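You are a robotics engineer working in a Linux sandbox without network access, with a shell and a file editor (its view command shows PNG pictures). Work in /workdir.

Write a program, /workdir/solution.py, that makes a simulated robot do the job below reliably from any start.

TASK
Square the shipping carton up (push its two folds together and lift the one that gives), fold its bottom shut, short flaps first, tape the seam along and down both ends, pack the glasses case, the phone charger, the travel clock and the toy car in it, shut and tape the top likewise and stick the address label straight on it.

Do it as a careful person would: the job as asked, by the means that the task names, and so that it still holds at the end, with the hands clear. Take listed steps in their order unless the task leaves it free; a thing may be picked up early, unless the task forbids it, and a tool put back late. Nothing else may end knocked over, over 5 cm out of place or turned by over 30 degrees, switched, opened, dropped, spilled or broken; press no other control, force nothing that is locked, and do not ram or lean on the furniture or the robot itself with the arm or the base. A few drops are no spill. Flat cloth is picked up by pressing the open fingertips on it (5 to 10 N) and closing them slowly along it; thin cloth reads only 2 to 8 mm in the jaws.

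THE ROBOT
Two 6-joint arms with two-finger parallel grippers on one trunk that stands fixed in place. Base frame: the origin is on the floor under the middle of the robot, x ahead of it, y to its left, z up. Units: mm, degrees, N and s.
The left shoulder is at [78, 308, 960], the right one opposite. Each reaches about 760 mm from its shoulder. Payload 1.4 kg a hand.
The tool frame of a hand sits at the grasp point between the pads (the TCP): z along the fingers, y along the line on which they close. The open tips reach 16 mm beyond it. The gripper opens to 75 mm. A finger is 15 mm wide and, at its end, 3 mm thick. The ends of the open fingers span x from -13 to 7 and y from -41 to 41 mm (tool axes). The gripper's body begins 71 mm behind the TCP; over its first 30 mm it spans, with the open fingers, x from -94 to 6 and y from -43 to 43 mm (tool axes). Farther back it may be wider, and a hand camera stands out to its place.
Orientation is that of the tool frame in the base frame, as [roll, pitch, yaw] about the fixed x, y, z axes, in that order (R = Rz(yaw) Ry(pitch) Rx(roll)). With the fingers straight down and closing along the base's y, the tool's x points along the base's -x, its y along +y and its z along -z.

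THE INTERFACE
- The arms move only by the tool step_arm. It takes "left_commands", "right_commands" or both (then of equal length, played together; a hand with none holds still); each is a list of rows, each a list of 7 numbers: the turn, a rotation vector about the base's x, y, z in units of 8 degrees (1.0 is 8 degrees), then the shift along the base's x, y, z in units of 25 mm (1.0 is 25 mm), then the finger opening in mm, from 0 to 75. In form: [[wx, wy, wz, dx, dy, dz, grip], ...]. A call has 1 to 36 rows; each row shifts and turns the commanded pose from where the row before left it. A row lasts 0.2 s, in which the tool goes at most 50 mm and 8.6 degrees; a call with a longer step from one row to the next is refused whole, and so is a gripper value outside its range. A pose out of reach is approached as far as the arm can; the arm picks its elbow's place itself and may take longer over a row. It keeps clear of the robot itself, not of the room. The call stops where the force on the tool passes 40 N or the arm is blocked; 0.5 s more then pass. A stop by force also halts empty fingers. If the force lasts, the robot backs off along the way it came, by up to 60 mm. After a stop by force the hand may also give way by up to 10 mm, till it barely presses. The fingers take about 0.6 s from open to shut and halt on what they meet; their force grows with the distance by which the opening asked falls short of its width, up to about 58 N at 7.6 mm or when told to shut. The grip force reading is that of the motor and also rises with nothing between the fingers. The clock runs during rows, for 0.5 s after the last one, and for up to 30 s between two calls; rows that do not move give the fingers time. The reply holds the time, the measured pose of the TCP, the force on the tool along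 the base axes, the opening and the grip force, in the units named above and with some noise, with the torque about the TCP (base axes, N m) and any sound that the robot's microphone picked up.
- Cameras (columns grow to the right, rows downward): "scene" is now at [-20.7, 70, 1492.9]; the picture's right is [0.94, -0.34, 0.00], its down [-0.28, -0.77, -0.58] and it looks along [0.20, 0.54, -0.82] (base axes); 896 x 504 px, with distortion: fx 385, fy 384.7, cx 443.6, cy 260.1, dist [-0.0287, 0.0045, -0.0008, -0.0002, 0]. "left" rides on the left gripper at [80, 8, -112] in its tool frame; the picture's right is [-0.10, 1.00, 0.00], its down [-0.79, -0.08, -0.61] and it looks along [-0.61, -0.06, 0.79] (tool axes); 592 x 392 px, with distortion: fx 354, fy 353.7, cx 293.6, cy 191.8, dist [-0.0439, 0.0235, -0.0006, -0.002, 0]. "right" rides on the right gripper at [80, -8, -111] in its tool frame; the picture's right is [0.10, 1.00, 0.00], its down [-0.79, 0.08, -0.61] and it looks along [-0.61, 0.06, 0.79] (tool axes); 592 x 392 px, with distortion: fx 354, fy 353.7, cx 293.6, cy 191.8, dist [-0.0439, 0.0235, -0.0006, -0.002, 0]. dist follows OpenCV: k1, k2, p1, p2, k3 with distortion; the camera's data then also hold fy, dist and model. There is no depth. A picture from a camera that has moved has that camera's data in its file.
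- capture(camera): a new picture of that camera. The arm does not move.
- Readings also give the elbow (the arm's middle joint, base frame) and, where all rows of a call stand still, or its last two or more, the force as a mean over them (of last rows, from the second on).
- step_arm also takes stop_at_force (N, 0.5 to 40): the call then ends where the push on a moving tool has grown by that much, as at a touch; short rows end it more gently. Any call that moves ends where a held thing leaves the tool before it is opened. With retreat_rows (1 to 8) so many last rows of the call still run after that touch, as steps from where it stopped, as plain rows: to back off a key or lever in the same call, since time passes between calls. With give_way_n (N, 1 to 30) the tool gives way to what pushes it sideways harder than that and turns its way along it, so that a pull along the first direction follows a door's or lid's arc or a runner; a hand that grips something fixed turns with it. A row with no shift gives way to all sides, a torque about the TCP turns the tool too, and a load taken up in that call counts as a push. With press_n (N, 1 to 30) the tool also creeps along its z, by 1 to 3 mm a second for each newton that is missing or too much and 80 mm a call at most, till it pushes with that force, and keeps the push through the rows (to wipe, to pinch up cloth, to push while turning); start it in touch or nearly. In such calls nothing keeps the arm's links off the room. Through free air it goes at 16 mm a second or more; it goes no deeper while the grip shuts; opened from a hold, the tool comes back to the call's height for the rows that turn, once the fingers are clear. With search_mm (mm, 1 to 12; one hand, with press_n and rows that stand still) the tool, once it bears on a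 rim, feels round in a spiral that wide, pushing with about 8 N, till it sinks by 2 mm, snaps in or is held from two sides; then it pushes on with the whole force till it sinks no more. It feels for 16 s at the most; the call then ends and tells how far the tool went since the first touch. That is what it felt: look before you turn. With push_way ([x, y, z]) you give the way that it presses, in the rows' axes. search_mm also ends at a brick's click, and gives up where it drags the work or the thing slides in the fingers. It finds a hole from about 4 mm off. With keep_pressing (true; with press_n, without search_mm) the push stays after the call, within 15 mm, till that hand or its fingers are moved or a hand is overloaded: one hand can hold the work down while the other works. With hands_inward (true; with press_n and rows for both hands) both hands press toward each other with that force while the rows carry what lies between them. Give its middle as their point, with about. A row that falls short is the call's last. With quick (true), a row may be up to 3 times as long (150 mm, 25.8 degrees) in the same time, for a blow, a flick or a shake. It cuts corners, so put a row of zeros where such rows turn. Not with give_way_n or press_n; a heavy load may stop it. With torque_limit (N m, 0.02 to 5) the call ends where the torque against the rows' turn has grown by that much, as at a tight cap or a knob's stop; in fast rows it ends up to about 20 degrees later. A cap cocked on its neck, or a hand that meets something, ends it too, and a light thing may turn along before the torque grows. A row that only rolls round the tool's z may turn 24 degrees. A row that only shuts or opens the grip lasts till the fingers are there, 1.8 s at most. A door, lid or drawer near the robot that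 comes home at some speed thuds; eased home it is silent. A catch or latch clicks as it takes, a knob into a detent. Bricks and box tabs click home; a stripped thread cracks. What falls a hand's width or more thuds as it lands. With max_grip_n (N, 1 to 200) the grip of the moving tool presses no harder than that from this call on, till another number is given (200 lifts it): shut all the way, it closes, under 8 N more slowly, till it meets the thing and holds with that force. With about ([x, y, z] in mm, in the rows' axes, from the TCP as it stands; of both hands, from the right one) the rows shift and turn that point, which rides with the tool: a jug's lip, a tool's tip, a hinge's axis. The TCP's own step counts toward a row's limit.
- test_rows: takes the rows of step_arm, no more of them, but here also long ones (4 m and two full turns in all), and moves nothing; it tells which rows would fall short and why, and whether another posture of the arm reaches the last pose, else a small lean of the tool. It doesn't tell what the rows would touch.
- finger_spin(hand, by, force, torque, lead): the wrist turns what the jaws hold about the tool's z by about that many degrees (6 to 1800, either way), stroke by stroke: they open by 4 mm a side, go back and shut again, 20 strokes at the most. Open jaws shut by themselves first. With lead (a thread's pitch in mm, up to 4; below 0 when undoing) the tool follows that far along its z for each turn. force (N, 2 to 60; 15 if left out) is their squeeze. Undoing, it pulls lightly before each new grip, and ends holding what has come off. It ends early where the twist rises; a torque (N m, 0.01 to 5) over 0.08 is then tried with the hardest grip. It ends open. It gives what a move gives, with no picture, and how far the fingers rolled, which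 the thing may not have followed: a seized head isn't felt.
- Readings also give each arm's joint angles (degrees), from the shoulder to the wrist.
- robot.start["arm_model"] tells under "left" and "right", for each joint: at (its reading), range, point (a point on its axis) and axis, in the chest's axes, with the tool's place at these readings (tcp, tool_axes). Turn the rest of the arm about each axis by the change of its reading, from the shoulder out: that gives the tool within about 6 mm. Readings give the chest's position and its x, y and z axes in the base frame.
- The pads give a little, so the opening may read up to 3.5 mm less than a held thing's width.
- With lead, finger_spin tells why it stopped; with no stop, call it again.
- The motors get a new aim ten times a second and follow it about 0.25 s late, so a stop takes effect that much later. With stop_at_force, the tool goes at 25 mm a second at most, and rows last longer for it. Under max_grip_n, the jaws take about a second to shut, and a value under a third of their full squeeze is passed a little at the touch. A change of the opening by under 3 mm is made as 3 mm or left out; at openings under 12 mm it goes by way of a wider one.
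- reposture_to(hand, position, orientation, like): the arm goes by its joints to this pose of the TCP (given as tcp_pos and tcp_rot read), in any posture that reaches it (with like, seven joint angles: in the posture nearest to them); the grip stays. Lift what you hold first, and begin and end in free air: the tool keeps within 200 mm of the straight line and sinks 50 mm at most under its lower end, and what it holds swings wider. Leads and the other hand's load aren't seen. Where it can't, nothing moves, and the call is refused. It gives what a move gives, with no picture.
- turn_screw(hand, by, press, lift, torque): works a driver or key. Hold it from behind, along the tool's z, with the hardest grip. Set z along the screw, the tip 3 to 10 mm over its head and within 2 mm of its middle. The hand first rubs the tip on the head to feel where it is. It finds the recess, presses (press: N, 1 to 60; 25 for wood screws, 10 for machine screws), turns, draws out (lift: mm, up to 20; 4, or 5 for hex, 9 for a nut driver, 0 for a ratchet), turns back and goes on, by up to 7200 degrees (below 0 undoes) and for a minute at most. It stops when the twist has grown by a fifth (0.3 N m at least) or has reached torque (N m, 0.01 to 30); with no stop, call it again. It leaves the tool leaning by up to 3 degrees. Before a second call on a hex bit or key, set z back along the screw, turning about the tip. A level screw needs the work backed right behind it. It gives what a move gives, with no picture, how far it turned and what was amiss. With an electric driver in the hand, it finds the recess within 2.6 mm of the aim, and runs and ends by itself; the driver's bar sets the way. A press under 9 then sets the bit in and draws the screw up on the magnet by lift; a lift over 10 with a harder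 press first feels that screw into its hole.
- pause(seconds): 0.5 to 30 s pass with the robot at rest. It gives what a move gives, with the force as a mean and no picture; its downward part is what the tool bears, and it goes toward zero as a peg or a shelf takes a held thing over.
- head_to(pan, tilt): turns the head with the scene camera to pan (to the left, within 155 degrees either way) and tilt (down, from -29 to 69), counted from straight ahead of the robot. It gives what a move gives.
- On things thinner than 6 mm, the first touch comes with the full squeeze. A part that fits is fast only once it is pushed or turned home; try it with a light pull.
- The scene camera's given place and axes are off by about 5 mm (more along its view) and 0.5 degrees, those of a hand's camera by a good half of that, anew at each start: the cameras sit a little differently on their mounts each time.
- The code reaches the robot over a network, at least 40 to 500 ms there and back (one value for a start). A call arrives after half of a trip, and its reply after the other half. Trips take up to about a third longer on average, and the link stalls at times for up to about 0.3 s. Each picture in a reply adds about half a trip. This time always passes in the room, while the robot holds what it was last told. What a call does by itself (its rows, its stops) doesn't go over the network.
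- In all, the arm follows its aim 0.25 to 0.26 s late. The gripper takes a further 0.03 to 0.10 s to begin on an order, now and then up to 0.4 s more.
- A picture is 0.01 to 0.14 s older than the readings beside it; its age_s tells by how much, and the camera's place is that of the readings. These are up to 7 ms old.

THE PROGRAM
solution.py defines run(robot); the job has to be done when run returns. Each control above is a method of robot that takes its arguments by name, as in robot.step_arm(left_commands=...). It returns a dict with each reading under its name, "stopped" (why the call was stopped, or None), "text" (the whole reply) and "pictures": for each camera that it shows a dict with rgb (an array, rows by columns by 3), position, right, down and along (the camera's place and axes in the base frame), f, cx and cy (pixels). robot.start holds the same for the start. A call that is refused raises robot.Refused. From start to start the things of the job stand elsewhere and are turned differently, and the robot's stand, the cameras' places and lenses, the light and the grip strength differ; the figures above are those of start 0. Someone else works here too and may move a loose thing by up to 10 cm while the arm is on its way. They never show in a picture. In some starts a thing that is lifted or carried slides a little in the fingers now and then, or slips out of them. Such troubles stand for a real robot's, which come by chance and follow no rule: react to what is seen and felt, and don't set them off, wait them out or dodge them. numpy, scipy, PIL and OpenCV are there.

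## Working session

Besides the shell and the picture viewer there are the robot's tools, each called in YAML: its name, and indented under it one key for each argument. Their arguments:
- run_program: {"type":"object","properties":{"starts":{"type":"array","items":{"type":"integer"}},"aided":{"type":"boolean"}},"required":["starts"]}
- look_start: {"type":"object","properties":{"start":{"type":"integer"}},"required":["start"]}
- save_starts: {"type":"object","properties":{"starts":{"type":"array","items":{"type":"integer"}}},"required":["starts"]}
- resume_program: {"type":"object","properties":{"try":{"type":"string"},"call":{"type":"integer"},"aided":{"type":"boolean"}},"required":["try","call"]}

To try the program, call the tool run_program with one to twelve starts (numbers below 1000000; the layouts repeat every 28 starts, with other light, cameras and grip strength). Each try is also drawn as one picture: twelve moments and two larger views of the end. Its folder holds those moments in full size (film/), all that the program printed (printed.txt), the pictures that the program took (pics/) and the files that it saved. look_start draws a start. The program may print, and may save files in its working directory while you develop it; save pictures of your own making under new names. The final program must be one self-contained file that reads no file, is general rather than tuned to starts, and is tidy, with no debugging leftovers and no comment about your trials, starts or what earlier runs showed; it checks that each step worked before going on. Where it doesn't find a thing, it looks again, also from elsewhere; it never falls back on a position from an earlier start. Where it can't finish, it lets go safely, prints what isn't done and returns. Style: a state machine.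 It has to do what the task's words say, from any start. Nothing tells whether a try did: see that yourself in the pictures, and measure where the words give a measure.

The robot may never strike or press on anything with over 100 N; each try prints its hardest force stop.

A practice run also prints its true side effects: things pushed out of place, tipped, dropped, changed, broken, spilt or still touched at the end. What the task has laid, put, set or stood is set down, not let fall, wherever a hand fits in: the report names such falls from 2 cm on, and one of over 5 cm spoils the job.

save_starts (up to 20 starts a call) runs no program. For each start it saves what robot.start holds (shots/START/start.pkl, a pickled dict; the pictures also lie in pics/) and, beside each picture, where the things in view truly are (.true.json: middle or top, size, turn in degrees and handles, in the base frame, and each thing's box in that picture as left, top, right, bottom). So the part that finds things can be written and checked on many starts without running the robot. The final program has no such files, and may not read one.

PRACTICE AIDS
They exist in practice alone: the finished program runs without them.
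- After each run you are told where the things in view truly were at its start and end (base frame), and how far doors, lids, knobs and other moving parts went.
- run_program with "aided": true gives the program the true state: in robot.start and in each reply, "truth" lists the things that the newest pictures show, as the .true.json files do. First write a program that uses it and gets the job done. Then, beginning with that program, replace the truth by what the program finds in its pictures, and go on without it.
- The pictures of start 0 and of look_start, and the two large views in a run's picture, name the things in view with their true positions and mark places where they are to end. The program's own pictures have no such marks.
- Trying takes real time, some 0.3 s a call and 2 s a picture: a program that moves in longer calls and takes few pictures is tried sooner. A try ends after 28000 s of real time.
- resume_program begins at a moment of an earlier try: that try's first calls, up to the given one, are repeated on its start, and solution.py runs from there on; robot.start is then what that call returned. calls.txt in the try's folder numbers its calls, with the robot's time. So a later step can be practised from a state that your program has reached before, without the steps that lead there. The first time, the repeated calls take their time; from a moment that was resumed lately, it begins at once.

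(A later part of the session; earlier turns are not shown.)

run_program:
  starts: [1,2,3,4,5,6,7,8,9,10,11,12]
  aided: true

```text
start 1: the program crashed; ended at 159 s after 56 calls; force stops 0; side effects: none; picture: runs/052_start1/film.png
truly, at the start (base frame, mm): glasses case middle [306.0, -437.0, 762.0], turned -122.0 degrees; shipping carton inside top [504.0, -52.0, 818.0], turned -124.0 degrees; phone charger middle [274.0, -322.0, 758.0], turned -128.0 degrees; travel clock middle [229.0, -383.0, 772.0], turned -119.0 degrees; toy car middle [185.0, -448.0, 763.0], turned -121.0 degrees; address label middle [446.0, -502.0, 815.0], turned -124.0 degrees; lost property tray middle [267.0, -412.0, 747.0], turned -124.0 degrees; label feeder middle [468.0, -516.0, 777.0], turned -124.0 degrees; shipping carton back bottom flap middle [383.0, -152.0, 751.0], turned to 0.0 degrees (shut 90.0, open 0.0); shipping carton right bottom flap middle [367.0, -183.0, 744.0], turned to -0.0 degrees (shut 90.0, open 0.0); shipping carton front bottom flap middle [467.0, -27.0, 742.0], turned to 0.0 degrees (shut 90.0, open 0.0); shipping carton right wall middle [437.0, -231.0, 744.0], turned to 2.0 degrees (shut 90.0, open 0.0); shipping carton left bottom flap middle [490.0, -1.0, 748.0], turned to 0.0 degrees (shut 90.0, open 0.0); shipping carton right top flap middle [508.0, -278.0, 744.0], turned to -0.0 degrees (shut 90.0, open 0.0); shipping carton back wall middle [457.0, -201.0, 751.0], turned to 178.0 degrees (shut 90.0, open 0.0); shipping carton back top flap middle [531.0, -251.0, 751.0], turned to 0.0 degrees (shut 90.0, open 0.0)
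truly, at the end (base frame, mm): shipping carton middle [541.0, -77.0, 742.0], turned -124.0 degrees; glasses case middle [306.0, -437.0, 762.0], turned -122.0 degrees; shipping carton inside top [504.0, -52.0, 818.0], turned -124.0 degrees; phone charger middle [274.0, -322.0, 758.0], turned -128.0 degrees; travel clock middle [229.0, -383.0, 772.0], turned -119.0 degrees; address label middle [446.0, -502.0, 815.0], turned -124.0 degrees; shipping carton right wall middle [437.0, -231.0, 744.0], turned to 2.0 degrees (shut 90.0, open 0.0); shipping carton back wall middle [457.0, -201.0, 751.0], turned to 178.0 degrees (shut 90.0, open 0.0); shipping carton right bottom flap middle [367.0, -183.0, 744.0], turned to -0.0 degrees (shut 90.0, open 0.0); shipping carton right top flap middle [508.0, -278.0, 744.0], turned to -0.0 degrees (shut 90.0, open 0.0); lost property tray middle [267.0, -412.0, 747.0], turned -124.0 degrees; shipping carton back bottom flap middle [383.0, -152.0, 751.0], turned to 0.0 degrees (shut 90.0, open 0.0); shipping carton back top flap middle [531.0, -251.0, 751.0], turned to 0.0 degrees (shut 90.0, open 0.0); label feeder middle [468.0, -516.0, 777.0], turned -124.0 degrees; shipping carton front bottom flap middle [467.0, -27.0, 742.0], turned to 0.0 degrees (shut 90.0, open 0.0); shipping carton front top flap middle [614.0, -127.0, 742.0], turned to 0.0 degrees (shut 90.0, open 0.0)
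truly, parts that move: shipping carton back bottom flap turns from 90 (shut) to 0 (open) degrees: 0 at the start, 0 to 0 on the way, 0 at the end; shipping carton right bottom flap turns from 90 (shut) to 0 (open) degrees: -0 at the start, -0 to -0 on the way, -0 at the end; shipping carton front bottom flap turns from 90 (shut) to 0 (open) degrees: 0 at the start, 0 to 0 on the way, 0 at the end; shipping carton right wall turns from 90 (shut) to 0 (open) degrees: 2 at the start, 2 to 2 on the way, 2 at the end; shipping carton left bottom flap turns from 90 (shut) to 0 (open) degrees: 0 at the start, 0 to 0 on the way, 0 at the end; shipping carton right top flap turns from 90 (shut) to 0 (open) degrees: -0 at the start, -0 to -0 on the way, -0 at the end; shipping carton back wall turns from 90 (shut) to 0 (open) degrees: 178 at the start, 178 to 178 on the way, 178 at the end; shipping carton back top flap turns from 90 (shut) to 0 (open) degrees: 0 at the start, 0 to 0 on the way, 0 at the end
Traceback (most recent call last):
  File "solution.py", line 1043, in run
    if 'extra' in globals(): extra(job)
                             ~~~~~^^^^^
  File "solution.py", line 1050, in extra
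    j.park(posture=vec(-5,-50,60,0,90,0)); j.robot.head_to(pan=100,tilt=-20)
    ~~~~~~^^^^^^^^^^^^^^^^^^^^^^^^^^^^^^^
  File "solution.py", line 944, in park
    self.body.travel(self.obstacles(), **{hand: self.body.arms[hand].posture(posture) for hand in hands or HANDS})
    ~~~~~~~~~~~~~~~~^^^^^^^^^^^^^^^^^^^^^^^^^^^^^^^^^^^^^^^^^^^^^^^^^^^^^^^^^^^^^^^^^^^^^^^^^^^^^^^^^^^^^^^^^^^^^^
  File "solution.py", line 492, in travel
    self.travel(obstacles, **{hand: goals[hand]})
    ~~~~~~~~~~~^^^^^^^^^^^^^^^^^^^^^^^^^^^^^^^^^^
  File "solution.py", line 496, in travel
    self.go(step=48, turn=8, **{hand: [self.arms[hand].posture(q) for q in part[:-1]] + [goals[hand].by(grip=None)]
    ~~~~~~~^^^^^^^^^^^^^^^^^^^^^^^^^^^^^^^^^^^^^^^^^^^^^^^^^^^^^^^^^^^^^^^^^^^^^^^^^^^^^^^^^^^^^^^^^^^^^^^^^^^^^^^^
  File "solution.py", line 450, in go
    raise Setback(f'the arm was stopped ({stopped})')
<run_path>.Setback: the arm was stopped (out of reach)

start 2: the program crashed; ended at 138 s after 56 calls; force stops 0; side effects: none; picture: runs/052_start2/film.png
truly, at the start (base frame, mm): shipping carton middle [483.0, 195.0, 742.0], turned -57.0 degrees; glasses case middle [618.0, -253.0, 762.0], turned -74.0 degrees; phone charger middle [511.0, -200.0, 758.0], turned -80.0 degrees; travel clock middle [526.0, -274.0, 772.0], turned -71.0 degrees; toy car middle [546.0, -350.0, 763.0], turned -73.0 degrees; address label middle [767.0, -206.0, 815.0], turned -73.0 degrees; shipping carton left bottom flap middle [393.0, 179.0, 748.0], turned to 0.0 degrees (shut 90.0, open 0.0); shipping carton front bottom flap middle [408.0, 148.0, 742.0], turned to 0.0 degrees (shut 90.0, open 0.0); lost property tray middle [573.0, -264.0, 747.0], turned -76.0 degrees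; shipping carton right bottom flap middle [511.0, -6.0, 744.0], turned to -0.0 degrees (shut 90.0, open 0.0); shipping carton back bottom flap middle [489.0, 21.0, 751.0], turned to 0.0 degrees (shut 90.0, open 0.0); shipping carton left wall middle [464.0, 225.0, 748.0], turned to 2.0 degrees (shut 90.0, open 0.0); shipping carton back wall middle [564.0, 69.0, 751.0], turned to 178.0 degrees (shut 90.0, open 0.0); shipping carton left top flap middle [536.0, 271.0, 748.0], turned to 0.0 degrees (shut 90.0, open 0.0); shipping carton front top flap middle [558.0, 243.0, 742.0], turned to 0.0 degrees (shut 90.0, open 0.0); shipping carton back top flap middle [639.0, 117.0, 751.0], turned to 0.0 degrees (shut 90.0, open 0.0)
truly, at the end (base frame, mm): glasses case middle [618.0, -253.0, 762.0], turned -74.0 degrees; shipping carton inside top [446.0, 171.0, 818.0], turned -57.0 degrees; phone charger middle [511.0, -200.0, 758.0], turned -80.0 degrees; travel clock middle [526.0, -274.0, 772.0], turned -71.0 degrees; toy car middle [546.0, -350.0, 763.0], turned -73.0 degrees; address label middle [767.0, -206.0, 815.0], turned -73.0 degrees; red tape gun middle [521.0, 487.0, 769.0], turned -9.0 degrees; shipping carton left top flap middle [536.0, 271.0, 748.0], turned to 0.0 degrees (shut 90.0, open 0.0); shipping carton left wall middle [464.0, 225.0, 748.0], turned to 2.0 degrees (shut 90.0, open 0.0); shipping carton front top flap middle [558.0, 243.0, 742.0], turned to 0.0 degrees (shut 90.0, open 0.0); shipping carton left bottom flap middle [393.0, 179.0, 748.0], turned to 0.0 degrees (shut 90.0, open 0.0); shipping carton front bottom flap middle [408.0, 148.0, 742.0], turned to 0.0 degrees (shut 90.0, open 0.0); shipping carton back top flap middle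 [639.0, 117.0, 751.0], turned to 0.0 degrees (shut 90.0, open 0.0)
truly, parts that move: shipping carton left bottom flap turns from 90 (shut) to 0 (open) degrees: 0 at the start, 0 to 0 on the way, 0 at the end; shipping carton front bottom flap turns from 90 (shut) to 0 (open) degrees: 0 at the start, 0 to 0 on the way, 0 at the end; shipping carton right bottom flap turns from 90 (shut) to 0 (open) degrees: -0 at the start, -0 to -0 on the way, -0 at the end; shipping carton back bottom flap turns from 90 (shut) to 0 (open) degrees: 0 at the start, 0 to 0 on the way, 0 at the end; shipping carton left wall turns from 90 (shut) to 0 (open) degrees: 2 at the start, 2 to 2 on the way, 2 at the end; shipping carton back wall turns from 90 (shut) to 0 (open) degrees: 178 at the start, 178 to 178 on the way, 178 at the end; shipping carton left top flap turns from 90 (shut) to 0 (open) degrees: 0 at the start, 0 to 0 on the way, 0 at the end; shipping carton front top flap turns from 90 (shut) to 0 (open) degrees: 0 at the start, 0 to 0 on the way, 0 at the end
Traceback (most recent call last):
  File "solution.py", line 1043, in run
    if 'extra' in globals(): extra(job)
                             ~~~~~^^^^^
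  File "solution.py", line 1050, in extra
    j.park(posture=vec(-5,-50,60,0,90,0)); j.robot.head_to(pan=100,tilt=-20)
    ~~~~~~^^^^^^^^^^^^^^^^^^^^^^^^^^^^^^^
  File "solution.py", line 944, in park
    self.body.travel(self.obstacles(), **{hand: self.body.arms[hand].posture(posture) for hand in hands or HANDS})
    ~~~~~~~~~~~~~~~~^^^^^^^^^^^^^^^^^^^^^^^^^^^^^^^^^^^^^^^^^^^^^^^^^^^^^^^^^^^^^^^^^^^^^^^^^^^^^^^^^^^^^^^^^^^^^^
  File "solution.py", line 492, in travel
    self.travel(obstacles, **{hand: goals[hand]})
    ~~~~~~~~~~~^^^^^^^^^^^^^^^^^^^^^^^^^^^^^^^^^^
  File "solution.py", line 496, in travel
    self.go(step=48, turn=8, **{hand: [self.arms[hand].posture(q) for q in part[:-1]] + [goals[hand].by(grip=None)]
    ~~~~~~~^^^^^^^^^^^^^^^^^^^^^^^^^^^^^^^^^^^^^^^^^^^^^^^^^^^^^^^^^^^^^^^^^^^^^^^^^^^^^^^^^^^^^^^^^^^^^^^^^^^^^^^^
  File "solution.py", line 450, in go
    raise Setback(f'the arm was stopped ({stopped})')
<run_path>.Setback: the arm was stopped (out of reach)

start 3: the program crashed; ended at 137 s after 56 calls; force stops 0; side effects: none; picture: runs/052_start3/film.png
truly, at the start (base frame, mm): shipping carton middle [470.0, 129.0, 742.0], turned -112.0 degrees; glasses case middle [478.0, -279.0, 762.0], turned -87.0 degrees; shipping carton inside top [429.0, 145.0, 818.0], turned -112.0 degrees; phone charger middle [386.0, -203.0, 758.0], turned -93.0 degrees; travel clock middle [383.0, -278.0, 772.0], turned -84.0 degrees; toy car middle [385.0, -356.0, 763.0], turned -86.0 degrees; address label middle [600.0, -232.0, 815.0], turned -75.0 degrees; shipping carton front bottom flap middle [388.0, 162.0, 742.0], turned to 0.0 degrees (shut 90.0, open 0.0); shipping carton back bottom flap middle [332.0, 23.0, 751.0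], turned to 0.0 degrees (shut 90.0, open 0.0); shipping carton left bottom flap middle [404.0, 193.0, 748.0], turned to 0.0 degrees (shut 90.0, open 0.0); shipping carton right bottom flap middle [322.0, -11.0, 744.0], turned to -0.0 degrees (shut 90.0, open 0.0); lost property tray middle [432.0, -280.0, 747.0], turned -89.0 degrees; shipping carton back wall middle [414.0, -10.0, 751.0], turned to 178.0 degrees (shut 90.0, open 0.0); shipping carton left wall middle [483.0, 162.0, 748.0], turned to 2.0 degrees (shut 90.0, open 0.0); shipping carton right wall middle [401.0, -43.0, 744.0], turned to 2.0 degrees (shut 90.0, open 0.0); shipping carton right top flap middle [480.0, -74.0, 744.0], turned to -0.0 degrees (shut 90.0, open 0.0)
truly, at the end (base frame, mm): shipping carton middle [470.0, 129.0, 742.0], turned -112.0 degrees; glasses case middle [478.0, -279.0, 762.0], turned -87.0 degrees; shipping carton inside top [429.0, 145.0, 818.0], turned -112.0 degrees; phone charger middle [386.0, -203.0, 758.0], turned -93.0 degrees; travel clock middle [383.0, -278.0, 772.0], turned -84.0 degrees; toy car middle [385.0, -356.0, 763.0], turned -86.0 degrees; address label middle [600.0, -232.0, 815.0], turned -75.0 degrees; red tape gun middle [458.0, 379.0, 769.0], turned -4.0 degrees; shipping carton left bottom flap middle [404.0, 193.0, 748.0], turned to 0.0 degrees (shut 90.0, open 0.0); shipping carton left wall middle [483.0, 162.0, 748.0], turned to 2.0 degrees (shut 90.0, open 0.0); shipping carton front bottom flap middle [388.0, 162.0, 742.0], turned to 0.0 degrees (shut 90.0, open 0.0); shipping carton left top flap middle [562.0, 130.0, 748.0], turned to 0.0 degrees (shut 90.0, open 0.0); shipping carton front top flap middle [552.0, 96.0, 742.0],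 turned to 0.0 degrees (shut 90.0, open 0.0); shipping carton back bottom flap middle [332.0, 23.0, 751.0], turned to 0.0 degrees (shut 90.0, open 0.0); shipping carton back wall middle [414.0, -10.0, 751.0], turned to 178.0 degrees (shut 90.0, open 0.0); shipping carton back top flap middle [497.0, -43.0, 751.0], turned to 0.0 degrees (shut 90.0, open 0.0)
truly, parts that move: shipping carton front bottom flap turns from 90 (shut) to 0 (open) degrees: 0 at the start, 0 to 0 on the way, 0 at the end; shipping carton back bottom flap turns from 90 (shut) to 0 (open) degrees: 0 at the start, 0 to 0 on the way, 0 at the end; shipping carton left bottom flap turns from 90 (shut) to 0 (open) degrees: 0 at the start, 0 to 0 on the way, 0 at the end; shipping carton right bottom flap turns from 90 (shut) to 0 (open) degrees: -0 at the start, -0 to -0 on the way, -0 at the end; shipping carton back wall turns from 90 (shut) to 0 (open) degrees: 178 at the start, 178 to 178 on the way, 178 at the end; shipping carton left wall turns from 90 (shut) to 0 (open) degrees: 2 at the start, 2 to 2 on the way, 2 at the end; shipping carton right wall turns from 90 (shut) to 0 (open) degrees: 2 at the start, 2 to 2 on the way, 2 at the end; shipping carton right top flap turns from 90 (shut) to 0 (open) degrees: -0 at the start, -0 to -0 on the way, -0 at the end
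Traceback (most recent call last):
  File "solution.py", line 1043, in run
    if 'extra' in globals(): extra(job)
                             ~~~~~^^^^^
  File "solution.py", line 1050, in extra
    j.park(posture=vec(-5,-50,60,0,90,0)); j.robot.head_to(pan=100,tilt=-20)
    ~~~~~~^^^^^^^^^^^^^^^^^^^^^^^^^^^^^^^
  File "solution.py", line 944, in park
    self.body.travel(self.obstacles(), **{hand: self.body.arms[hand].posture(posture) for hand in hands or HANDS})
    ~~~~~~~~~~~~~~~~^^^^^^^^^^^^^^^^^^^^^^^^^^^^^^^^^^^^^^^^^^^^^^^^^^^^^^^^^^^^^^^^^^^^^^^^^^^^^^^^^^^^^^^^^^^^^^
  File "solution.py", line 492, in travel
    self.travel(obstacles, **{hand: goals[hand]})
    ~~~~~~~~~~~^^^^^^^^^^^^^^^^^^^^^^^^^^^^^^^^^^
  File "solution.py", line 496, in travel
    self.go(step=48, turn=8, **{hand: [self.arms[hand].posture(q) for q in part[:-1]] + [goals[hand].by(grip=None)]
    ~~~~~~~^^^^^^^^^^^^^^^^^^^^^^^^^^^^^^^^^^^^^^^^^^^^^^^^^^^^^^^^^^^^^^^^^^^^^^^^^^^^^^^^^^^^^^^^^^^^^^^^^^^^^^^^
  File "solution.py", line 450, in go
    raise Setback(f'the arm was stopped ({stopped})')
<run_path>.Setback: the arm was stopped (out of reach)

start 4: the program crashed; ended at 130 s after 51 calls; force stops 0; side effects: none; picture: runs/052_start4/film.png
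truly, at the start (base frame, mm): shipping carton middle [363.0, 254.0, 742.0], turned -48.0 degrees; glasses case middle [625.0, -87.0, 762.0], turned -50.0 degrees; shipping carton inside top [330.0, 224.0, 818.0], turned -48.0 degrees; phone charger middle [506.0, -83.0, 758.0], turned -56.0 degrees; travel clock middle [550.0, -144.0, 772.0], turned -47.0 degrees; toy car middle [598.0, -205.0, 763.0], turned -49.0 degrees; address label middle [754.0, -11.0, 815.0], turned -55.0 degrees; shipping carton left wall middle [340.0, 280.0, 748.0], turned to 2.0 degrees (shut 90.0, open 0.0); shipping carton left bottom flap middle [277.0, 223.0, 748.0], turned to 0.0 degrees (shut 90.0, open 0.0); shipping carton front bottom flap middle [297.0, 195.0, 742.0], turned to 0.0 degrees (shut 90.0, open 0.0); shipping carton back wall middle [464.0, 143.0, 751.0], turned to 178.0 degrees (shut 90.0, open 0.0); shipping carton left top flap middle [403.0, 337.0, 748.0], turned to 0.0 degrees (shut 90.0, open 0.0); shipping carton front top flap middle [429.0, 314.0, 742.0], turned to 0.0 degrees (shut 90.0, open 0.0); shipping carton back bottom flap middle [398.0, 83.0, 751.0], turned to 0.0 degrees (shut 90.0, open 0.0); shipping carton back top flap middle [530.0, 202.0, 751.0], turned to 0.0 degrees (shut 90.0, open 0.0); shipping carton right bottom flap middle [424.0, 60.0, 744.0], turned to -0.0 degrees (shut 90.0, open 0.0)
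truly, at the end (base frame, mm): glasses case middle [625.0, -87.0, 762.0], turned -50.0 degrees; shipping carton inside top [330.0, 224.0, 818.0], turned -48.0 degrees; phone charger middle [506.0, -83.0, 758.0], turned -56.0 degrees; travel clock middle [550.0, -144.0, 772.0], turned -47.0 degrees; toy car middle [598.0, -205.0, 763.0], turned -49.0 degrees; address label middle [754.0, -11.0, 815.0], turned -55.0 degrees; lost property tray middle [589.0, -116.0, 747.0], turned -52.0 degrees; label feeder middle [776.0, 4.0, 777.0], turned -55.0 degrees; shipping carton back bottom flap middle [398.0, 83.0, 751.0], turned to 0.0 degrees (shut 90.0, open 0.0); shipping carton back wall middle [464.0, 143.0, 751.0], turned to 178.0 degrees (shut 90.0, open 0.0); shipping carton back top flap middle [530.0, 202.0, 751.0], turned to 0.0 degrees (shut 90.0, open 0.0); shipping carton front bottom flap middle [297.0, 195.0, 742.0], turned to 0.0 degrees (shut 90.0, open 0.0)
truly, parts that move: shipping carton left wall turns from 90 (shut) to 0 (open) degrees: 2 at the start, 2 to 2 on the way, 2 at the end; shipping carton left bottom flap turns from 90 (shut) to 0 (open) degrees: 0 at the start, 0 to 0 on the way, 0 at the end; shipping carton front bottom flap turns from 90 (shut) to 0 (open) degrees: 0 at the start, 0 to 0 on the way, 0 at the end; shipping carton back wall turns from 90 (shut) to 0 (open) degrees: 178 at the start, 178 to 178 on the way, 178 at the end; shipping carton left top flap turns from 90 (shut) to 0 (open) degrees: 0 at the start, 0 to 0 on the way, 0 at the end; shipping carton front top flap turns from 90 (shut) to 0 (open) degrees: 0 at the start, 0 to 0 on the way, 0 at the end; shipping carton back bottom flap turns from 90 (shut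) to 0 (open) degrees: 0 at the start, 0 to 0 on the way, 0 at the end; shipping carton back top flap turns from 90 (shut) to 0 (open) degrees: 0 at the start, 0 to 0 on the way, 0 at the end
Traceback (most recent call last):
  File "solution.py", line 1043, in run
    if 'extra' in globals(): extra(job)
                             ~~~~~^^^^^
  File "solution.py", line 1050, in extra
    j.park(posture=vec(-5,-50,60,0,90,0)); j.robot.head_to(pan=100,tilt=-20)
    ~~~~~~^^^^^^^^^^^^^^^^^^^^^^^^^^^^^^^
  File "solution.py", line 944, in park
    self.body.travel(self.obstacles(), **{hand: self.body.arms[hand].posture(posture) for hand in hands or HANDS})
    ~~~~~~~~~~~~~~~~^^^^^^^^^^^^^^^^^^^^^^^^^^^^^^^^^^^^^^^^^^^^^^^^^^^^^^^^^^^^^^^^^^^^^^^^^^^^^^^^^^^^^^^^^^^^^^
  File "solution.py", line 492, in travel
    self.travel(obstacles, **{hand: goals[hand]})
    ~~~~~~~~~~~^^^^^^^^^^^^^^^^^^^^^^^^^^^^^^^^^^
  File "solution.py", line 496, in travel
    self.go(step=48, turn=8, **{hand: [self.arms[hand].posture(q) for q in part[:-1]] + [goals[hand].by(grip=None)]
    ~~~~~~~^^^^^^^^^^^^^^^^^^^^^^^^^^^^^^^^^^^^^^^^^^^^^^^^^^^^^^^^^^^^^^^^^^^^^^^^^^^^^^^^^^^^^^^^^^^^^^^^^^^^^^^^
  File "solution.py", line 450, in go
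    raise Setback(f'the arm was stopped ({stopped})')
<run_path>.Setback: the arm was stopped (out of reach)

start 5: the program crashed; ended at 150 s after 56 calls; force stops 0; side effects: none; picture: runs/052_start5/film.png
truly, at the start (base frame, mm): shipping carton middle [440.0, 84.0, 742.0], turned -104.0 degrees; glasses case middle [234.0, -360.0, 762.0], turned 92.0 degrees; phone charger middle [324.0, -438.0, 758.0], turned 86.0 degrees; travel clock middle [328.0, -363.0, 772.0], turned 95.0 degrees; toy car middle [328.0, -285.0, 763.0], turned 93.0 degrees; address label middle [496.0, -348.0, 815.0], turned -104.0 degrees; shipping carton back bottom flap middle [317.0, -40.0, 751.0], turned to 0.0 degrees (shut 90.0, open 0.0); lost property tray middle [280.0, -361.0, 747.0], turned 90.0 degrees; shipping carton right bottom flap middle [313.0, -75.0, 744.0], turned to -0.0 degrees (shut 90.0, open 0.0); shipping carton front bottom flap middle [354.0, 105.0, 742.0], turned to 0.0 degrees (shut 90.0, open 0.0); shipping carton left bottom flap middle [366.0, 138.0, 748.0], turned to 0.0 degrees (shut 90.0, open 0.0); shipping carton back wall middle [404.0, -62.0, 751.0], turned to 178.0 degrees (shut 90.0, open 0.0); shipping carton right wall middle [395.0, -96.0, 744.0], turned to 2.0 degrees (shut 90.0, open 0.0); label feeder middle [521.0, -354.0, 777.0], turned -104.0 degrees; shipping carton left wall middle [448.0, 118.0, 748.0], turned to 2.0 degrees (shut 90.0, open 0.0); shipping carton right top flap middle [477.0, -116.0, 744.0], turned to -0.0 degrees (shut 90.0, open 0.0)
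truly, at the end (base frame, mm): shipping carton middle [440.0, 84.0, 742.0], turned -104.0 degrees; shipping carton inside top [396.0, 95.0, 818.0], turned -104.0 degrees; travel clock middle [328.0, -363.0, 772.0], turned 95.0 degrees; toy car middle [328.0, -285.0, 763.0], turned 93.0 degrees; address label middle [496.0, -348.0, 815.0], turned -104.0 degrees; red tape gun middle [520.0, 306.0, 769.0], turned -14.0 degrees; shipping carton left wall middle [448.0, 118.0, 748.0], turned to 2.0 degrees (shut 90.0, open 0.0); shipping carton left top flap middle [531.0, 97.0, 748.0], turned to 0.0 degrees (shut 90.0, open 0.0); shipping carton left bottom flap middle [366.0, 138.0, 748.0], turned to 0.0 degrees (shut 90.0, open 0.0); shipping carton front top flap middle [526.0, 62.0, 742.0], turned to 0.0 degrees (shut 90.0, open 0.0); shipping carton front bottom flap middle [354.0, 105.0, 742.0], turned to 0.0 degrees (shut 90.0, open 0.0); shipping carton back wall middle [404.0, -62.0, 751.0], turned to 178.0 degrees (shut 90.0, open 0.0); shipping carton back top flap middle [490.0, -83.0, 751.0], turned to 0.0 degrees (shut 90.0, open 0.0); shipping carton back bottom flap middle [317.0, -40.0, 751.0], turned to 0.0 degrees (shut 90.0, open 0.0)
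truly, parts that move: shipping carton back bottom flap turns from 90 (shut) to 0 (open) degrees: 0 at the start, 0 to 0 on the way, 0 at the end; shipping carton right bottom flap turns from 90 (shut) to 0 (open) degrees: -0 at the start, -0 to -0 on the way, -0 at the end; shipping carton front bottom flap turns from 90 (shut) to 0 (open) degrees: 0 at the start, 0 to 0 on the way, 0 at the end; shipping carton left bottom flap turns from 90 (shut) to 0 (open) degrees: 0 at the start, 0 to 0 on the way, 0 at the end; shipping carton back wall turns from 90 (shut) to 0 (open) degrees: 178 at the start, 178 to 178 on the way, 178 at the end; shipping carton right wall turns from 90 (shut) to 0 (open) degrees: 2 at the start, 2 to 2 on the way, 2 at the end; shipping carton left wall turns from 90 (shut) to 0 (open) degrees: 2 at the start, 2 to 2 on the way, 2 at the end; shipping carton right top flap turns from 90 (shut) to 0 (open) degrees: -0 at the start, -0 to -0 on the way, -0 at the end
Traceback (most recent call last):
  File "solution.py", line 1043, in run
    if 'extra' in globals(): extra(job)
                             ~~~~~^^^^^
  File "solution.py", line 1050, in extra
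    j.park(posture=vec(-5,-50,60,0,90,0)); j.robot.head_to(pan=100,tilt=-20)
    ~~~~~~^^^^^^^^^^^^^^^^^^^^^^^^^^^^^^^
  File "solution.py", line 944, in park
    self.body.travel(self.obstacles(), **{hand: self.body.arms[hand].posture(posture) for hand in hands or HANDS})
    ~~~~~~~~~~~~~~~~^^^^^^^^^^^^^^^^^^^^^^^^^^^^^^^^^^^^^^^^^^^^^^^^^^^^^^^^^^^^^^^^^^^^^^^^^^^^^^^^^^^^^^^^^^^^^^
  File "solution.py", line 492, in travel
    self.travel(obstacles, **{hand: goals[hand]})
    ~~~~~~~~~~~^^^^^^^^^^^^^^^^^^^^^^^^^^^^^^^^^^
  File "solution.py", line 496, in travel
    self.go(step=48, turn=8, **{hand: [self.arms[hand].posture(q) for q in part[:-1]] + [goals[hand].by(grip=None)]
    ~~~~~~~^^^^^^^^^^^^^^^^^^^^^^^^^^^^^^^^^^^^^^^^^^^^^^^^^^^^^^^^^^^^^^^^^^^^^^^^^^^^^^^^^^^^^^^^^^^^^^^^^^^^^^^^
  File "solution.py", line 450, in go
    raise Setback(f'the arm was stopped ({stopped})')
<run_path>.Setback: the arm was stopped (out of reach)

start 6: the program crashed; ended at 146 s after 55 calls; force stops 0; side effects: none; picture: runs/052_start6/film.png
truly, at the start (base frame, mm): glasses case middle [545.0, -399.0, 762.0], turned -113.0 degrees; shipping carton inside top [483.0, 43.0, 818.0], turned -101.0 degrees; phone charger middle [496.0, -291.0, 758.0], turned -119.0 degrees; travel clock middle [461.0, -358.0, 772.0], turned -110.0 degrees; toy car middle [427.0, -428.0, 763.0], turned -112.0 degrees; address label middle [718.0, -343.0, 815.0], turned -68.0 degrees; shipping carton right bottom flap middle [408.0, -131.0, 744.0], turned to -0.0 degrees (shut 90.0, open 0.0); shipping carton back bottom flap middle [411.0, -96.0, 751.0], turned to 0.0 degrees (shut 90.0, open 0.0); shipping carton front bottom flap middle [440.0, 51.0, 742.0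], turned to 0.0 degrees (shut 90.0, open 0.0); shipping carton left bottom flap middle [450.0, 85.0, 748.0], turned to 0.0 degrees (shut 90.0, open 0.0); shipping carton right wall middle [491.0, -147.0, 744.0], turned to 2.0 degrees (shut 90.0, open 0.0); shipping carton back wall middle [498.0, -113.0, 751.0], turned to 178.0 degrees (shut 90.0, open 0.0); lost property tray middle [503.0, -380.0, 747.0], turned -115.0 degrees; shipping carton right top flap middle [575.0, -164.0, 744.0], turned to -0.0 degrees (shut 90.0, open 0.0); shipping carton left wall middle [534.0, 69.0, 748.0], turned to 2.0 degrees (shut 90.0, open 0.0); shipping carton back top flap middle [585.0, -130.0, 751.0], turned to 0.0 degrees (shut 90.0, open 0.0)
truly, at the end (base frame, mm): glasses case middle [545.0, -399.0, 762.0], turned -113.0 degrees; shipping carton inside top [483.0, 43.0, 818.0], turned -101.0 degrees; phone charger middle [496.0, -291.0, 758.0], turned -119.0 degrees; travel clock middle [461.0, -358.0, 772.0], turned -110.0 degrees; toy car middle [427.0, -428.0, 763.0], turned -112.0 degrees; address label middle [718.0, -343.0, 815.0], turned -68.0 degrees; label feeder middle [742.0, -333.0, 777.0], turned -68.0 degrees; lost property tray middle [503.0, -380.0, 747.0], turned -115.0 degrees; shipping carton back top flap middle [585.0, -130.0, 751.0], turned to 0.0 degrees (shut 90.0, open 0.0); shipping carton back wall middle [498.0, -113.0, 751.0], turned to 178.0 degrees (shut 90.0, open 0.0); shipping carton back bottom flap middle [411.0, -96.0, 751.0], turned to 0.0 degrees (shut 90.0, open 0.0); shipping carton front top flap middle [614.0, 17.0, 742.0], turned to 0.0 degrees (shut 90.0, open 0.0); shipping carton left top flap middle [617.0, 52.0, 748.0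], turned to 0.0 degrees (shut 90.0, open 0.0); carton leaflet middle [859.0, 38.0, 873.0], turned -97.0 degrees
truly, parts that move: shipping carton right bottom flap turns from 90 (shut) to 0 (open) degrees: -0 at the start, -0 to -0 on the way, -0 at the end; shipping carton back bottom flap turns from 90 (shut) to 0 (open) degrees: 0 at the start, 0 to 0 on the way, 0 at the end; shipping carton front bottom flap turns from 90 (shut) to 0 (open) degrees: 0 at the start, 0 to 0 on the way, 0 at the end; shipping carton left bottom flap turns from 90 (shut) to 0 (open) degrees: 0 at the start, 0 to 0 on the way, 0 at the end; shipping carton right wall turns from 90 (shut) to 0 (open) degrees: 2 at the start, 2 to 2 on the way, 2 at the end; shipping carton back wall turns from 90 (shut) to 0 (open) degrees: 178 at the start, 178 to 178 on the way, 178 at the end; shipping carton right top flap turns from 90 (shut) to 0 (open) degrees: -0 at the start, -0 to -0 on the way, -0 at the end; shipping carton left wall turns from 90 (shut) to 0 (open) degrees: 2 at the start, 2 to 2 on the way, 2 at the end
Traceback (most recent call last):
  File "solution.py", line 1043, in run
    if 'extra' in globals(): extra(job)
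                             ~~~~~^^^^^
  File "solution.py", line 1050, in extra
    j.park(posture=vec(-5,-50,60,0,90,0)); j.robot.head_to(pan=100,tilt=-20)
    ~~~~~~^^^^^^^^^^^^^^^^^^^^^^^^^^^^^^^
  File "solution.py", line 944, in park
    self.body.travel(self.obstacles(), **{hand: self.body.arms[hand].posture(posture) for hand in hands or HANDS})
    ~~~~~~~~~~~~~~~~^^^^^^^^^^^^^^^^^^^^^^^^^^^^^^^^^^^^^^^^^^^^^^^^^^^^^^^^^^^^^^^^^^^^^^^^^^^^^^^^^^^^^^^^^^^^^^
  File "solution.py", line 492, in travel
    self.travel(obstacles, **{hand: goals[hand]})
    ~~~~~~~~~~~^^^^^^^^^^^^^^^^^^^^^^^^^^^^^^^^^^
  File "solution.py", line 496, in travel
    self.go(step=48, turn=8, **{hand: [self.arms[hand].posture(q) for q in part[:-1]] + [goals[hand].by(grip=None)]
    ~~~~~~~^^^^^^^^^^^^^^^^^^^^^^^^^^^^^^^^^^^^^^^^^^^^^^^^^^^^^^^^^^^^^^^^^^^^^^^^^^^^^^^^^^^^^^^^^^^^^^^^^^^^^^^^
  File "solution.py", line 450, in go
    raise Setback(f'the arm was stopped ({stopped})')
<run_path>.Setback: the arm was stopped (out of reach)

start 7: the program crashed; ended at 156 s after 57 calls; force stops 0; side effects: none; picture: runs/052_start7/film.png
truly, at the start (base frame, mm): shipping carton middle [499.0, 232.0, 742.0], turned -80.0 degrees; glasses case middle [507.0, -178.0, 762.0], turned 102.0 degrees; shipping carton inside top [455.0, 224.0, 818.0], turned -80.0 degrees; phone charger middle [610.0, -239.0, 758.0], turned 96.0 degrees; travel clock middle [600.0, -164.0, 772.0], turned 105.0 degrees; toy car middle [587.0, -87.0, 763.0], turned 103.0 degrees; address label middle [732.0, -202.0, 815.0], turned -65.0 degrees; shipping carton left bottom flap middle [409.0, 252.0, 748.0], turned to 0.0 degrees (shut 90.0, open 0.0); shipping carton front bottom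 flap middle [411.0, 216.0, 742.0], turned to 0.0 degrees (shut 90.0, open 0.0); shipping carton back bottom flap middle [438.0, 69.0, 751.0], turned to 0.0 degrees (shut 90.0, open 0.0); shipping carton left wall middle [492.0, 267.0, 748.0], turned to 2.0 degrees (shut 90.0, open 0.0); shipping carton right bottom flap middle [448.0, 35.0, 744.0], turned to -0.0 degrees (shut 90.0, open 0.0); shipping carton back wall middle [526.0, 85.0, 751.0], turned to 178.0 degrees (shut 90.0, open 0.0); shipping carton left top flap middle [576.0, 282.0, 748.0], turned to 0.0 degrees (shut 90.0, open 0.0); lost property tray middle [553.0, -170.0, 747.0], turned 100.0 degrees; shipping carton front top flap middle [586.0, 248.0, 742.0], turned to 0.0 degrees (shut 90.0, open 0.0)
truly, at the end (base frame, mm): shipping carton middle [499.0, 232.0, 742.0], turned -80.0 degrees; glasses case middle [507.0, -178.0, 762.0], turned 102.0 degrees; shipping carton inside top [455.0, 224.0, 818.0], turned -80.0 degrees; phone charger middle [610.0, -239.0, 758.0], turned 96.0 degrees; travel clock middle [600.0, -164.0, 772.0], turned 105.0 degrees; toy car middle [587.0, -87.0, 763.0], turned 103.0 degrees; address label middle [732.0, -202.0, 815.0], turned -65.0 degrees; red tape gun middle [510.0, 490.0, 769.0], turned -14.0 degrees; shipping carton left wall middle [492.0, 267.0, 748.0], turned to 2.0 degrees (shut 90.0, open 0.0); shipping carton left bottom flap middle [409.0, 252.0, 748.0], turned to 0.0 degrees (shut 90.0, open 0.0); shipping carton left top flap middle [576.0, 282.0, 748.0], turned to 0.0 degrees (shut 90.0, open 0.0); shipping carton front bottom flap middle [411.0, 216.0, 742.0], turned to 0.0 degrees (shut 90.0, open 0.0); shipping carton front top flap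 middle [586.0, 248.0, 742.0], turned to 0.0 degrees (shut 90.0, open 0.0); shipping carton back wall middle [526.0, 85.0, 751.0], turned to 178.0 degrees (shut 90.0, open 0.0); shipping carton back bottom flap middle [438.0, 69.0, 751.0], turned to 0.0 degrees (shut 90.0, open 0.0)
truly, parts that move: shipping carton left bottom flap turns from 90 (shut) to 0 (open) degrees: 0 at the start, 0 to 0 on the way, 0 at the end; shipping carton front bottom flap turns from 90 (shut) to 0 (open) degrees: 0 at the start, 0 to 0 on the way, 0 at the end; shipping carton back bottom flap turns from 90 (shut) to 0 (open) degrees: 0 at the start, 0 to 0 on the way, 0 at the end; shipping carton left wall turns from 90 (shut) to 0 (open) degrees: 2 at the start, 2 to 2 on the way, 2 at the end; shipping carton right bottom flap turns from 90 (shut) to 0 (open) degrees: -0 at the start, -0 to -0 on the way, -0 at the end; shipping carton back wall turns from 90 (shut) to 0 (open) degrees: 178 at the start, 178 to 178 on the way, 178 at the end; shipping carton left top flap turns from 90 (shut) to 0 (open) degrees: 0 at the start, 0 to 0 on the way, 0 at the end; shipping carton front top flap turns from 90 (shut) to 0 (open) degrees: 0 at the start, 0 to 0 on the way, 0 at the end
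Traceback (most recent call last):
  File "solution.py", line 1043, in run
    if 'extra' in globals(): extra(job)
                             ~~~~~^^^^^
  File "solution.py", line 1050, in extra
    j.park(posture=vec(-5,-50,60,0,90,0)); j.robot.head_to(pan=100,tilt=-20)
    ~~~~~~^^^^^^^^^^^^^^^^^^^^^^^^^^^^^^^
  File "solution.py", line 944, in park
    self.body.travel(self.obstacles(), **{hand: self.body.arms[hand].posture(posture) for hand in hands or HANDS})
    ~~~~~~~~~~~~~~~~^^^^^^^^^^^^^^^^^^^^^^^^^^^^^^^^^^^^^^^^^^^^^^^^^^^^^^^^^^^^^^^^^^^^^^^^^^^^^^^^^^^^^^^^^^^^^^
  File "solution.py", line 492, in travel
    self.travel(obstacles, **{hand: goals[hand]})
    ~~~~~~~~~~~^^^^^^^^^^^^^^^^^^^^^^^^^^^^^^^^^^
  File "solution.py", line 496, in travel
    self.go(step=48, turn=8, **{hand: [self.arms[hand].posture(q) for q in part[:-1]] + [goals[hand].by(grip=None)]
    ~~~~~~~^^^^^^^^^^^^^^^^^^^^^^^^^^^^^^^^^^^^^^^^^^^^^^^^^^^^^^^^^^^^^^^^^^^^^^^^^^^^^^^^^^^^^^^^^^^^^^^^^^^^^^^^
  File "solution.py", line 450, in go
    raise Setback(f'the arm was stopped ({stopped})')
<run_path>.Setback: the arm was stopped (out of reach)

start 8: the program crashed; ended at 150 s after 56 calls; force stops 0; side effects: none; picture: runs/052_start8/film.png
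truly, at the start (base frame, mm): shipping carton middle [462.0, 203.0, 742.0], turned -75.0 degrees; glasses case middle [516.0, -234.0, 762.0], turned 29.0 degrees; shipping carton inside top [419.0, 192.0, 818.0], turned -75.0 degrees; phone charger middle [488.0, -350.0, 758.0], turned 23.0 degrees; travel clock middle [557.0, -319.0, 772.0], turned 32.0 degrees; toy car middle [626.0, -284.0, 763.0], turned 30.0 degrees; address label middle [702.0, -152.0, 815.0], turned -78.0 degrees; shipping carton front bottom flap middle [376.0, 181.0, 742.0], turned to 0.0 degrees (shut 90.0, open 0.0); shipping carton left bottom flap middle [371.0, 216.0, 748.0], turned to 0.0 degrees (shut 90.0, open 0.0); shipping carton back bottom flap middle [414.0, 36.0, 751.0], turned to 0.0 degrees (shut 90.0, open 0.0); shipping carton left wall middle [454.0, 237.0, 748.0], turned to 2.0 degrees (shut 90.0, open 0.0); shipping carton right bottom flap middle [427.0, 3.0, 744.0], turned to -0.0 degrees (shut 90.0, open 0.0); shipping carton back wall middle [500.0, 58.0, 751.0], turned to 178.0 degrees (shut 90.0, open 0.0); shipping carton left top flap middle [536.0, 259.0, 748.0], turned to 0.0 degrees (shut 90.0, open 0.0); shipping carton front top flap middle [548.0, 226.0, 742.0], turned to 0.0 degrees (shut 90.0, open 0.0); lost property tray middle [537.0, -275.0, 747.0], turned 27.0 degrees
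truly, at the end (base frame, mm): shipping carton middle [462.0, 203.0, 742.0], turned -75.0 degrees; glasses case middle [516.0, -234.0, 762.0], turned 29.0 degrees; shipping carton inside top [419.0, 192.0, 818.0], turned -75.0 degrees; phone charger middle [488.0, -350.0, 758.0], turned 23.0 degrees; travel clock middle [557.0, -319.0, 772.0], turned 32.0 degrees; toy car middle [626.0, -284.0, 763.0], turned 30.0 degrees; address label middle [702.0, -152.0, 815.0], turned -78.0 degrees; red tape gun middle [425.0, 459.0, 769.0], turned 28.0 degrees; shipping carton left wall middle [454.0, 237.0, 748.0], turned to 2.0 degrees (shut 90.0, open 0.0); shipping carton left top flap middle [536.0, 259.0, 748.0], turned to 0.0 degrees (shut 90.0, open 0.0); shipping carton left bottom flap middle [371.0, 216.0, 748.0], turned to 0.0 degrees (shut 90.0, open 0.0); shipping carton front top flap middle [548.0, 226.0, 742.0], turned to 0.0 degrees (shut 90.0, open 0.0); shipping carton front bottom flap middle [376.0, 181.0, 742.0], turned to 0.0 degrees (shut 90.0, open 0.0); carton leaflet middle [795.0, 283.0, 873.0], turned -77.0 degrees; shipping carton back wall middle [500.0, 58.0, 751.0], turned to 178.0 degrees (shut 90.0, open 0.0); shipping carton back top flap middle [586.0, 81.0, 751.0], turned to 0.0 degrees (shut 90.0, open 0.0)
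truly, parts that move: shipping carton front bottom flap turns from 90 (shut) to 0 (open) degrees: 0 at the start, 0 to 0 on the way, 0 at the end; shipping carton left bottom flap turns from 90 (shut) to 0 (open) degrees: 0 at the start, 0 to 0 on the way, 0 at the end; shipping carton back bottom flap turns from 90 (shut) to 0 (open) degrees: 0 at the start, 0 to 0 on the way, 0 at the end; shipping carton left wall turns from 90 (shut) to 0 (open) degrees: 2 at the start, 2 to 2 on the way, 2 at the end; shipping carton right bottom flap turns from 90 (shut) to 0 (open) degrees: -0 at the start, -0 to -0 on the way, -0 at the end; shipping carton back wall turns from 90 (shut) to 0 (open) degrees: 178 at the start, 178 to 178 on the way, 178 at the end; shipping carton left top flap turns from 90 (shut) to 0 (open) degrees: 0 at the start, 0 to 0 on the way, 0 at the end; shipping carton front top flap turns from 90 (shut) to 0 (open) degrees: 0 at the start, 0 to 0 on the way, 0 at the end
Traceback (most recent call last):
  File "solution.py", line 1043, in run
    if 'extra' in globals(): extra(job)
                             ~~~~~^^^^^
  File "solution.py", line 1050, in extra
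    j.park(posture=vec(-5,-50,60,0,90,0)); j.robot.head_to(pan=100,tilt=-20)
    ~~~~~~^^^^^^^^^^^^^^^^^^^^^^^^^^^^^^^
  File "solution.py", line 944, in park
    self.body.travel(self.obstacles(), **{hand: self.body.arms[hand].posture(posture) for hand in hands or HANDS})
    ~~~~~~~~~~~~~~~~^^^^^^^^^^^^^^^^^^^^^^^^^^^^^^^^^^^^^^^^^^^^^^^^^^^^^^^^^^^^^^^^^^^^^^^^^^^^^^^^^^^^^^^^^^^^^^
  File "solution.py", line 492, in travel
    self.travel(obstacles, **{hand: goals[hand]})
    ~~~~~~~~~~~^^^^^^^^^^^^^^^^^^^^^^^^^^^^^^^^^^
  File "solution.py", line 496, in travel
    self.go(step=48, turn=8, **{hand: [self.arms[hand].posture(q) for q in part[:-1]] + [goals[hand].by(grip=None)]
    ~~~~~~~^^^^^^^^^^^^^^^^^^^^^^^^^^^^^^^^^^^^^^^^^^^^^^^^^^^^^^^^^^^^^^^^^^^^^^^^^^^^^^^^^^^^^^^^^^^^^^^^^^^^^^^^
  File "solution.py", line 450, in go
    raise Setback(f'the arm was stopped ({stopped})')
<run_path>.Setback: the arm was stopped (out of reach)

start 9: the program crashed; ended at 158 s after 56 calls; force stops 0; side effects: none; picture: runs/052_start9/film.png
truly, at the start (base frame, mm): glasses case middle [465.0, -183.0, 762.0], turned -84.0 degrees; phone charger middle [369.0, -113.0, 758.0], turned -90.0 degrees; travel clock middle [371.0, -188.0, 772.0], turned -81.0 degrees; toy car middle [377.0, -266.0, 763.0], turned -83.0 degrees; address label middle [604.0, -231.0, 815.0], turned -71.0 degrees; lost property tray middle [419.0, -186.0, 747.0], turned -86.0 degrees; shipping carton right bottom flap middle [384.0, 44.0, 744.0], turned to -0.0 degrees (shut 90.0, open 0.0); shipping carton back bottom flap middle [378.0, 79.0, 751.0], turned to 0.0 degrees (shut 90.0, open 0.0); shipping carton front bottom flap middle [368.0, 228.0, 742.0], turned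 to 0.0 degrees (shut 90.0, open 0.0); shipping carton right wall middle [469.0, 49.0, 744.0], turned to 2.0 degrees (shut 90.0, open 0.0); shipping carton left bottom flap middle [370.0, 263.0, 748.0], turned to 0.0 degrees (shut 90.0, open 0.0); shipping carton back wall middle [467.0, 84.0, 751.0], turned to 178.0 degrees (shut 90.0, open 0.0); shipping carton left wall middle [455.0, 269.0, 748.0], turned to 2.0 degrees (shut 90.0, open 0.0); shipping carton right top flap middle [554.0, 55.0, 744.0], turned to -0.0 degrees (shut 90.0, open 0.0); shipping carton back top flap middle [555.0, 90.0, 751.0], turned to 0.0 degrees (shut 90.0, open 0.0); label feeder middle [628.0, -223.0, 777.0], turned -71.0 degrees
truly, at the end (base frame, mm): shipping carton middle [457.0, 234.0, 742.0], turned -86.0 degrees; glasses case middle [465.0, -183.0, 762.0], turned -84.0 degrees; shipping carton inside top [412.0, 231.0, 818.0], turned -86.0 degrees; phone charger middle [369.0, -113.0, 758.0], turned -90.0 degrees; travel clock middle [371.0, -188.0, 772.0], turned -81.0 degrees; toy car middle [377.0, -266.0, 763.0], turned -83.0 degrees; address label middle [604.0, -231.0, 815.0], turned -71.0 degrees; red tape gun middle [405.0, 430.0, 769.0], turned 1.0 degrees; shipping carton left wall middle [455.0, 269.0, 748.0], turned to 2.0 degrees (shut 90.0, open 0.0); shipping carton left bottom flap middle [370.0, 263.0, 748.0], turned to 0.0 degrees (shut 90.0, open 0.0); shipping carton left top flap middle [539.0, 275.0, 748.0], turned to 0.0 degrees (shut 90.0, open 0.0); shipping carton front bottom flap middle [368.0, 228.0, 742.0], turned to 0.0 degrees (shut 90.0, open 0.0); shipping carton front top flap middle [546.0, 240.0, 742.0], turned to 0.0 degrees (shut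 90.0, open 0.0); carton leaflet middle [735.0, 241.0, 873.0], turned -94.0 degrees; shipping carton back wall middle [467.0, 84.0, 751.0], turned to 178.0 degrees (shut 90.0, open 0.0); shipping carton back bottom flap middle [378.0, 79.0, 751.0], turned to 0.0 degrees (shut 90.0, open 0.0)
truly, parts that move: shipping carton right bottom flap turns from 90 (shut) to 0 (open) degrees: -0 at the start, -0 to -0 on the way, -0 at the end; shipping carton back bottom flap turns from 90 (shut) to 0 (open) degrees: 0 at the start, 0 to 0 on the way, 0 at the end; shipping carton front bottom flap turns from 90 (shut) to 0 (open) degrees: 0 at the start, 0 to 0 on the way, 0 at the end; shipping carton right wall turns from 90 (shut) to 0 (open) degrees: 2 at the start, 2 to 2 on the way, 2 at the end; shipping carton left bottom flap turns from 90 (shut) to 0 (open) degrees: 0 at the start, 0 to 0 on the way, 0 at the end; shipping carton back wall turns from 90 (shut) to 0 (open) degrees: 178 at the start, 178 to 178 on the way, 178 at the end; shipping carton left wall turns from 90 (shut) to 0 (open) degrees: 2 at the start, 2 to 2 on the way, 2 at the end; shipping carton right top flap turns from 90 (shut) to 0 (open) degrees: -0 at the start, -0 to -0 on the way, -0 at the end
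Traceback (most recent call last):
  File "solution.py", line 1043, in run
    if 'extra' in globals(): extra(job)
                             ~~~~~^^^^^
  File "solution.py", line 1050, in extra
    j.park(posture=vec(-5,-50,60,0,90,0)); j.robot.head_to(pan=100,tilt=-20)
    ~~~~~~^^^^^^^^^^^^^^^^^^^^^^^^^^^^^^^
  File "solution.py", line 944, in park
    self.body.travel(self.obstacles(), **{hand: self.body.arms[hand].posture(posture) for hand in hands or HANDS})
    ~~~~~~~~~~~~~~~~^^^^^^^^^^^^^^^^^^^^^^^^^^^^^^^^^^^^^^^^^^^^^^^^^^^^^^^^^^^^^^^^^^^^^^^^^^^^^^^^^^^^^^^^^^^^^^
  File "solution.py", line 492, in travel
    self.travel(obstacles, **{hand: goals[hand]})
    ~~~~~~~~~~~^^^^^^^^^^^^^^^^^^^^^^^^^^^^^^^^^^
  File "solution.py", line 496, in travel
    self.go(step=48, turn=8, **{hand: [self.arms[hand].posture(q) for q in part[:-1]] + [goals[hand].by(grip=None)]
    ~~~~~~~^^^^^^^^^^^^^^^^^^^^^^^^^^^^^^^^^^^^^^^^^^^^^^^^^^^^^^^^^^^^^^^^^^^^^^^^^^^^^^^^^^^^^^^^^^^^^^^^^^^^^^^^
  File "solution.py", line 450, in go
    raise Setback(f'the arm was stopped ({stopped})')
<run_path>.Setback: the arm was stopped (out of reach)

start 10: the program crashed; ended at 152 s after 56 calls; force stops 0; side effects: none; picture: runs/052_start10/film.png
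truly, at the start (base frame, mm): glasses case middle [438.0, -317.0, 762.0], turned -81.0 degrees; shipping carton inside top [457.0, 83.0, 818.0], turned -96.0 degrees; phone charger middle [338.0, -251.0, 758.0], turned -87.0 degrees; travel clock middle [344.0, -327.0, 772.0], turned -78.0 degrees; toy car middle [354.0, -404.0, 763.0], turned -80.0 degrees; address label middle [580.0, -325.0, 815.0], turned -82.0 degrees; lost property tray middle [392.0, -323.0, 747.0], turned -83.0 degrees; shipping carton back bottom flap middle [398.0, -61.0, 751.0], turned to 0.0 degrees (shut 90.0, open 0.0); shipping carton front bottom flap middle [413.0, 88.0, 742.0], turned to 0.0 degrees (shut 90.0, open 0.0); shipping carton left bottom flap middle [421.0, 122.0, 748.0], turned to 0.0 degrees (shut 90.0, open 0.0); shipping carton right bottom flap middle [398.0, -97.0, 744.0], turned to -0.0 degrees (shut 90.0, open 0.0); shipping carton right wall middle [482.0, -106.0, 744.0], turned to 2.0 degrees (shut 90.0, open 0.0); shipping carton back wall middle [486.0, -71.0, 751.0], turned to 178.0 degrees (shut 90.0, open 0.0); shipping carton left wall middle [505.0, 114.0, 748.0], turned to 2.0 degrees (shut 90.0, open 0.0); label feeder middle [606.0, -322.0, 777.0], turned -82.0 degrees; shipping carton right top flap middle [567.0, -114.0, 744.0], turned to -0.0 degrees (shut 90.0, open 0.0)
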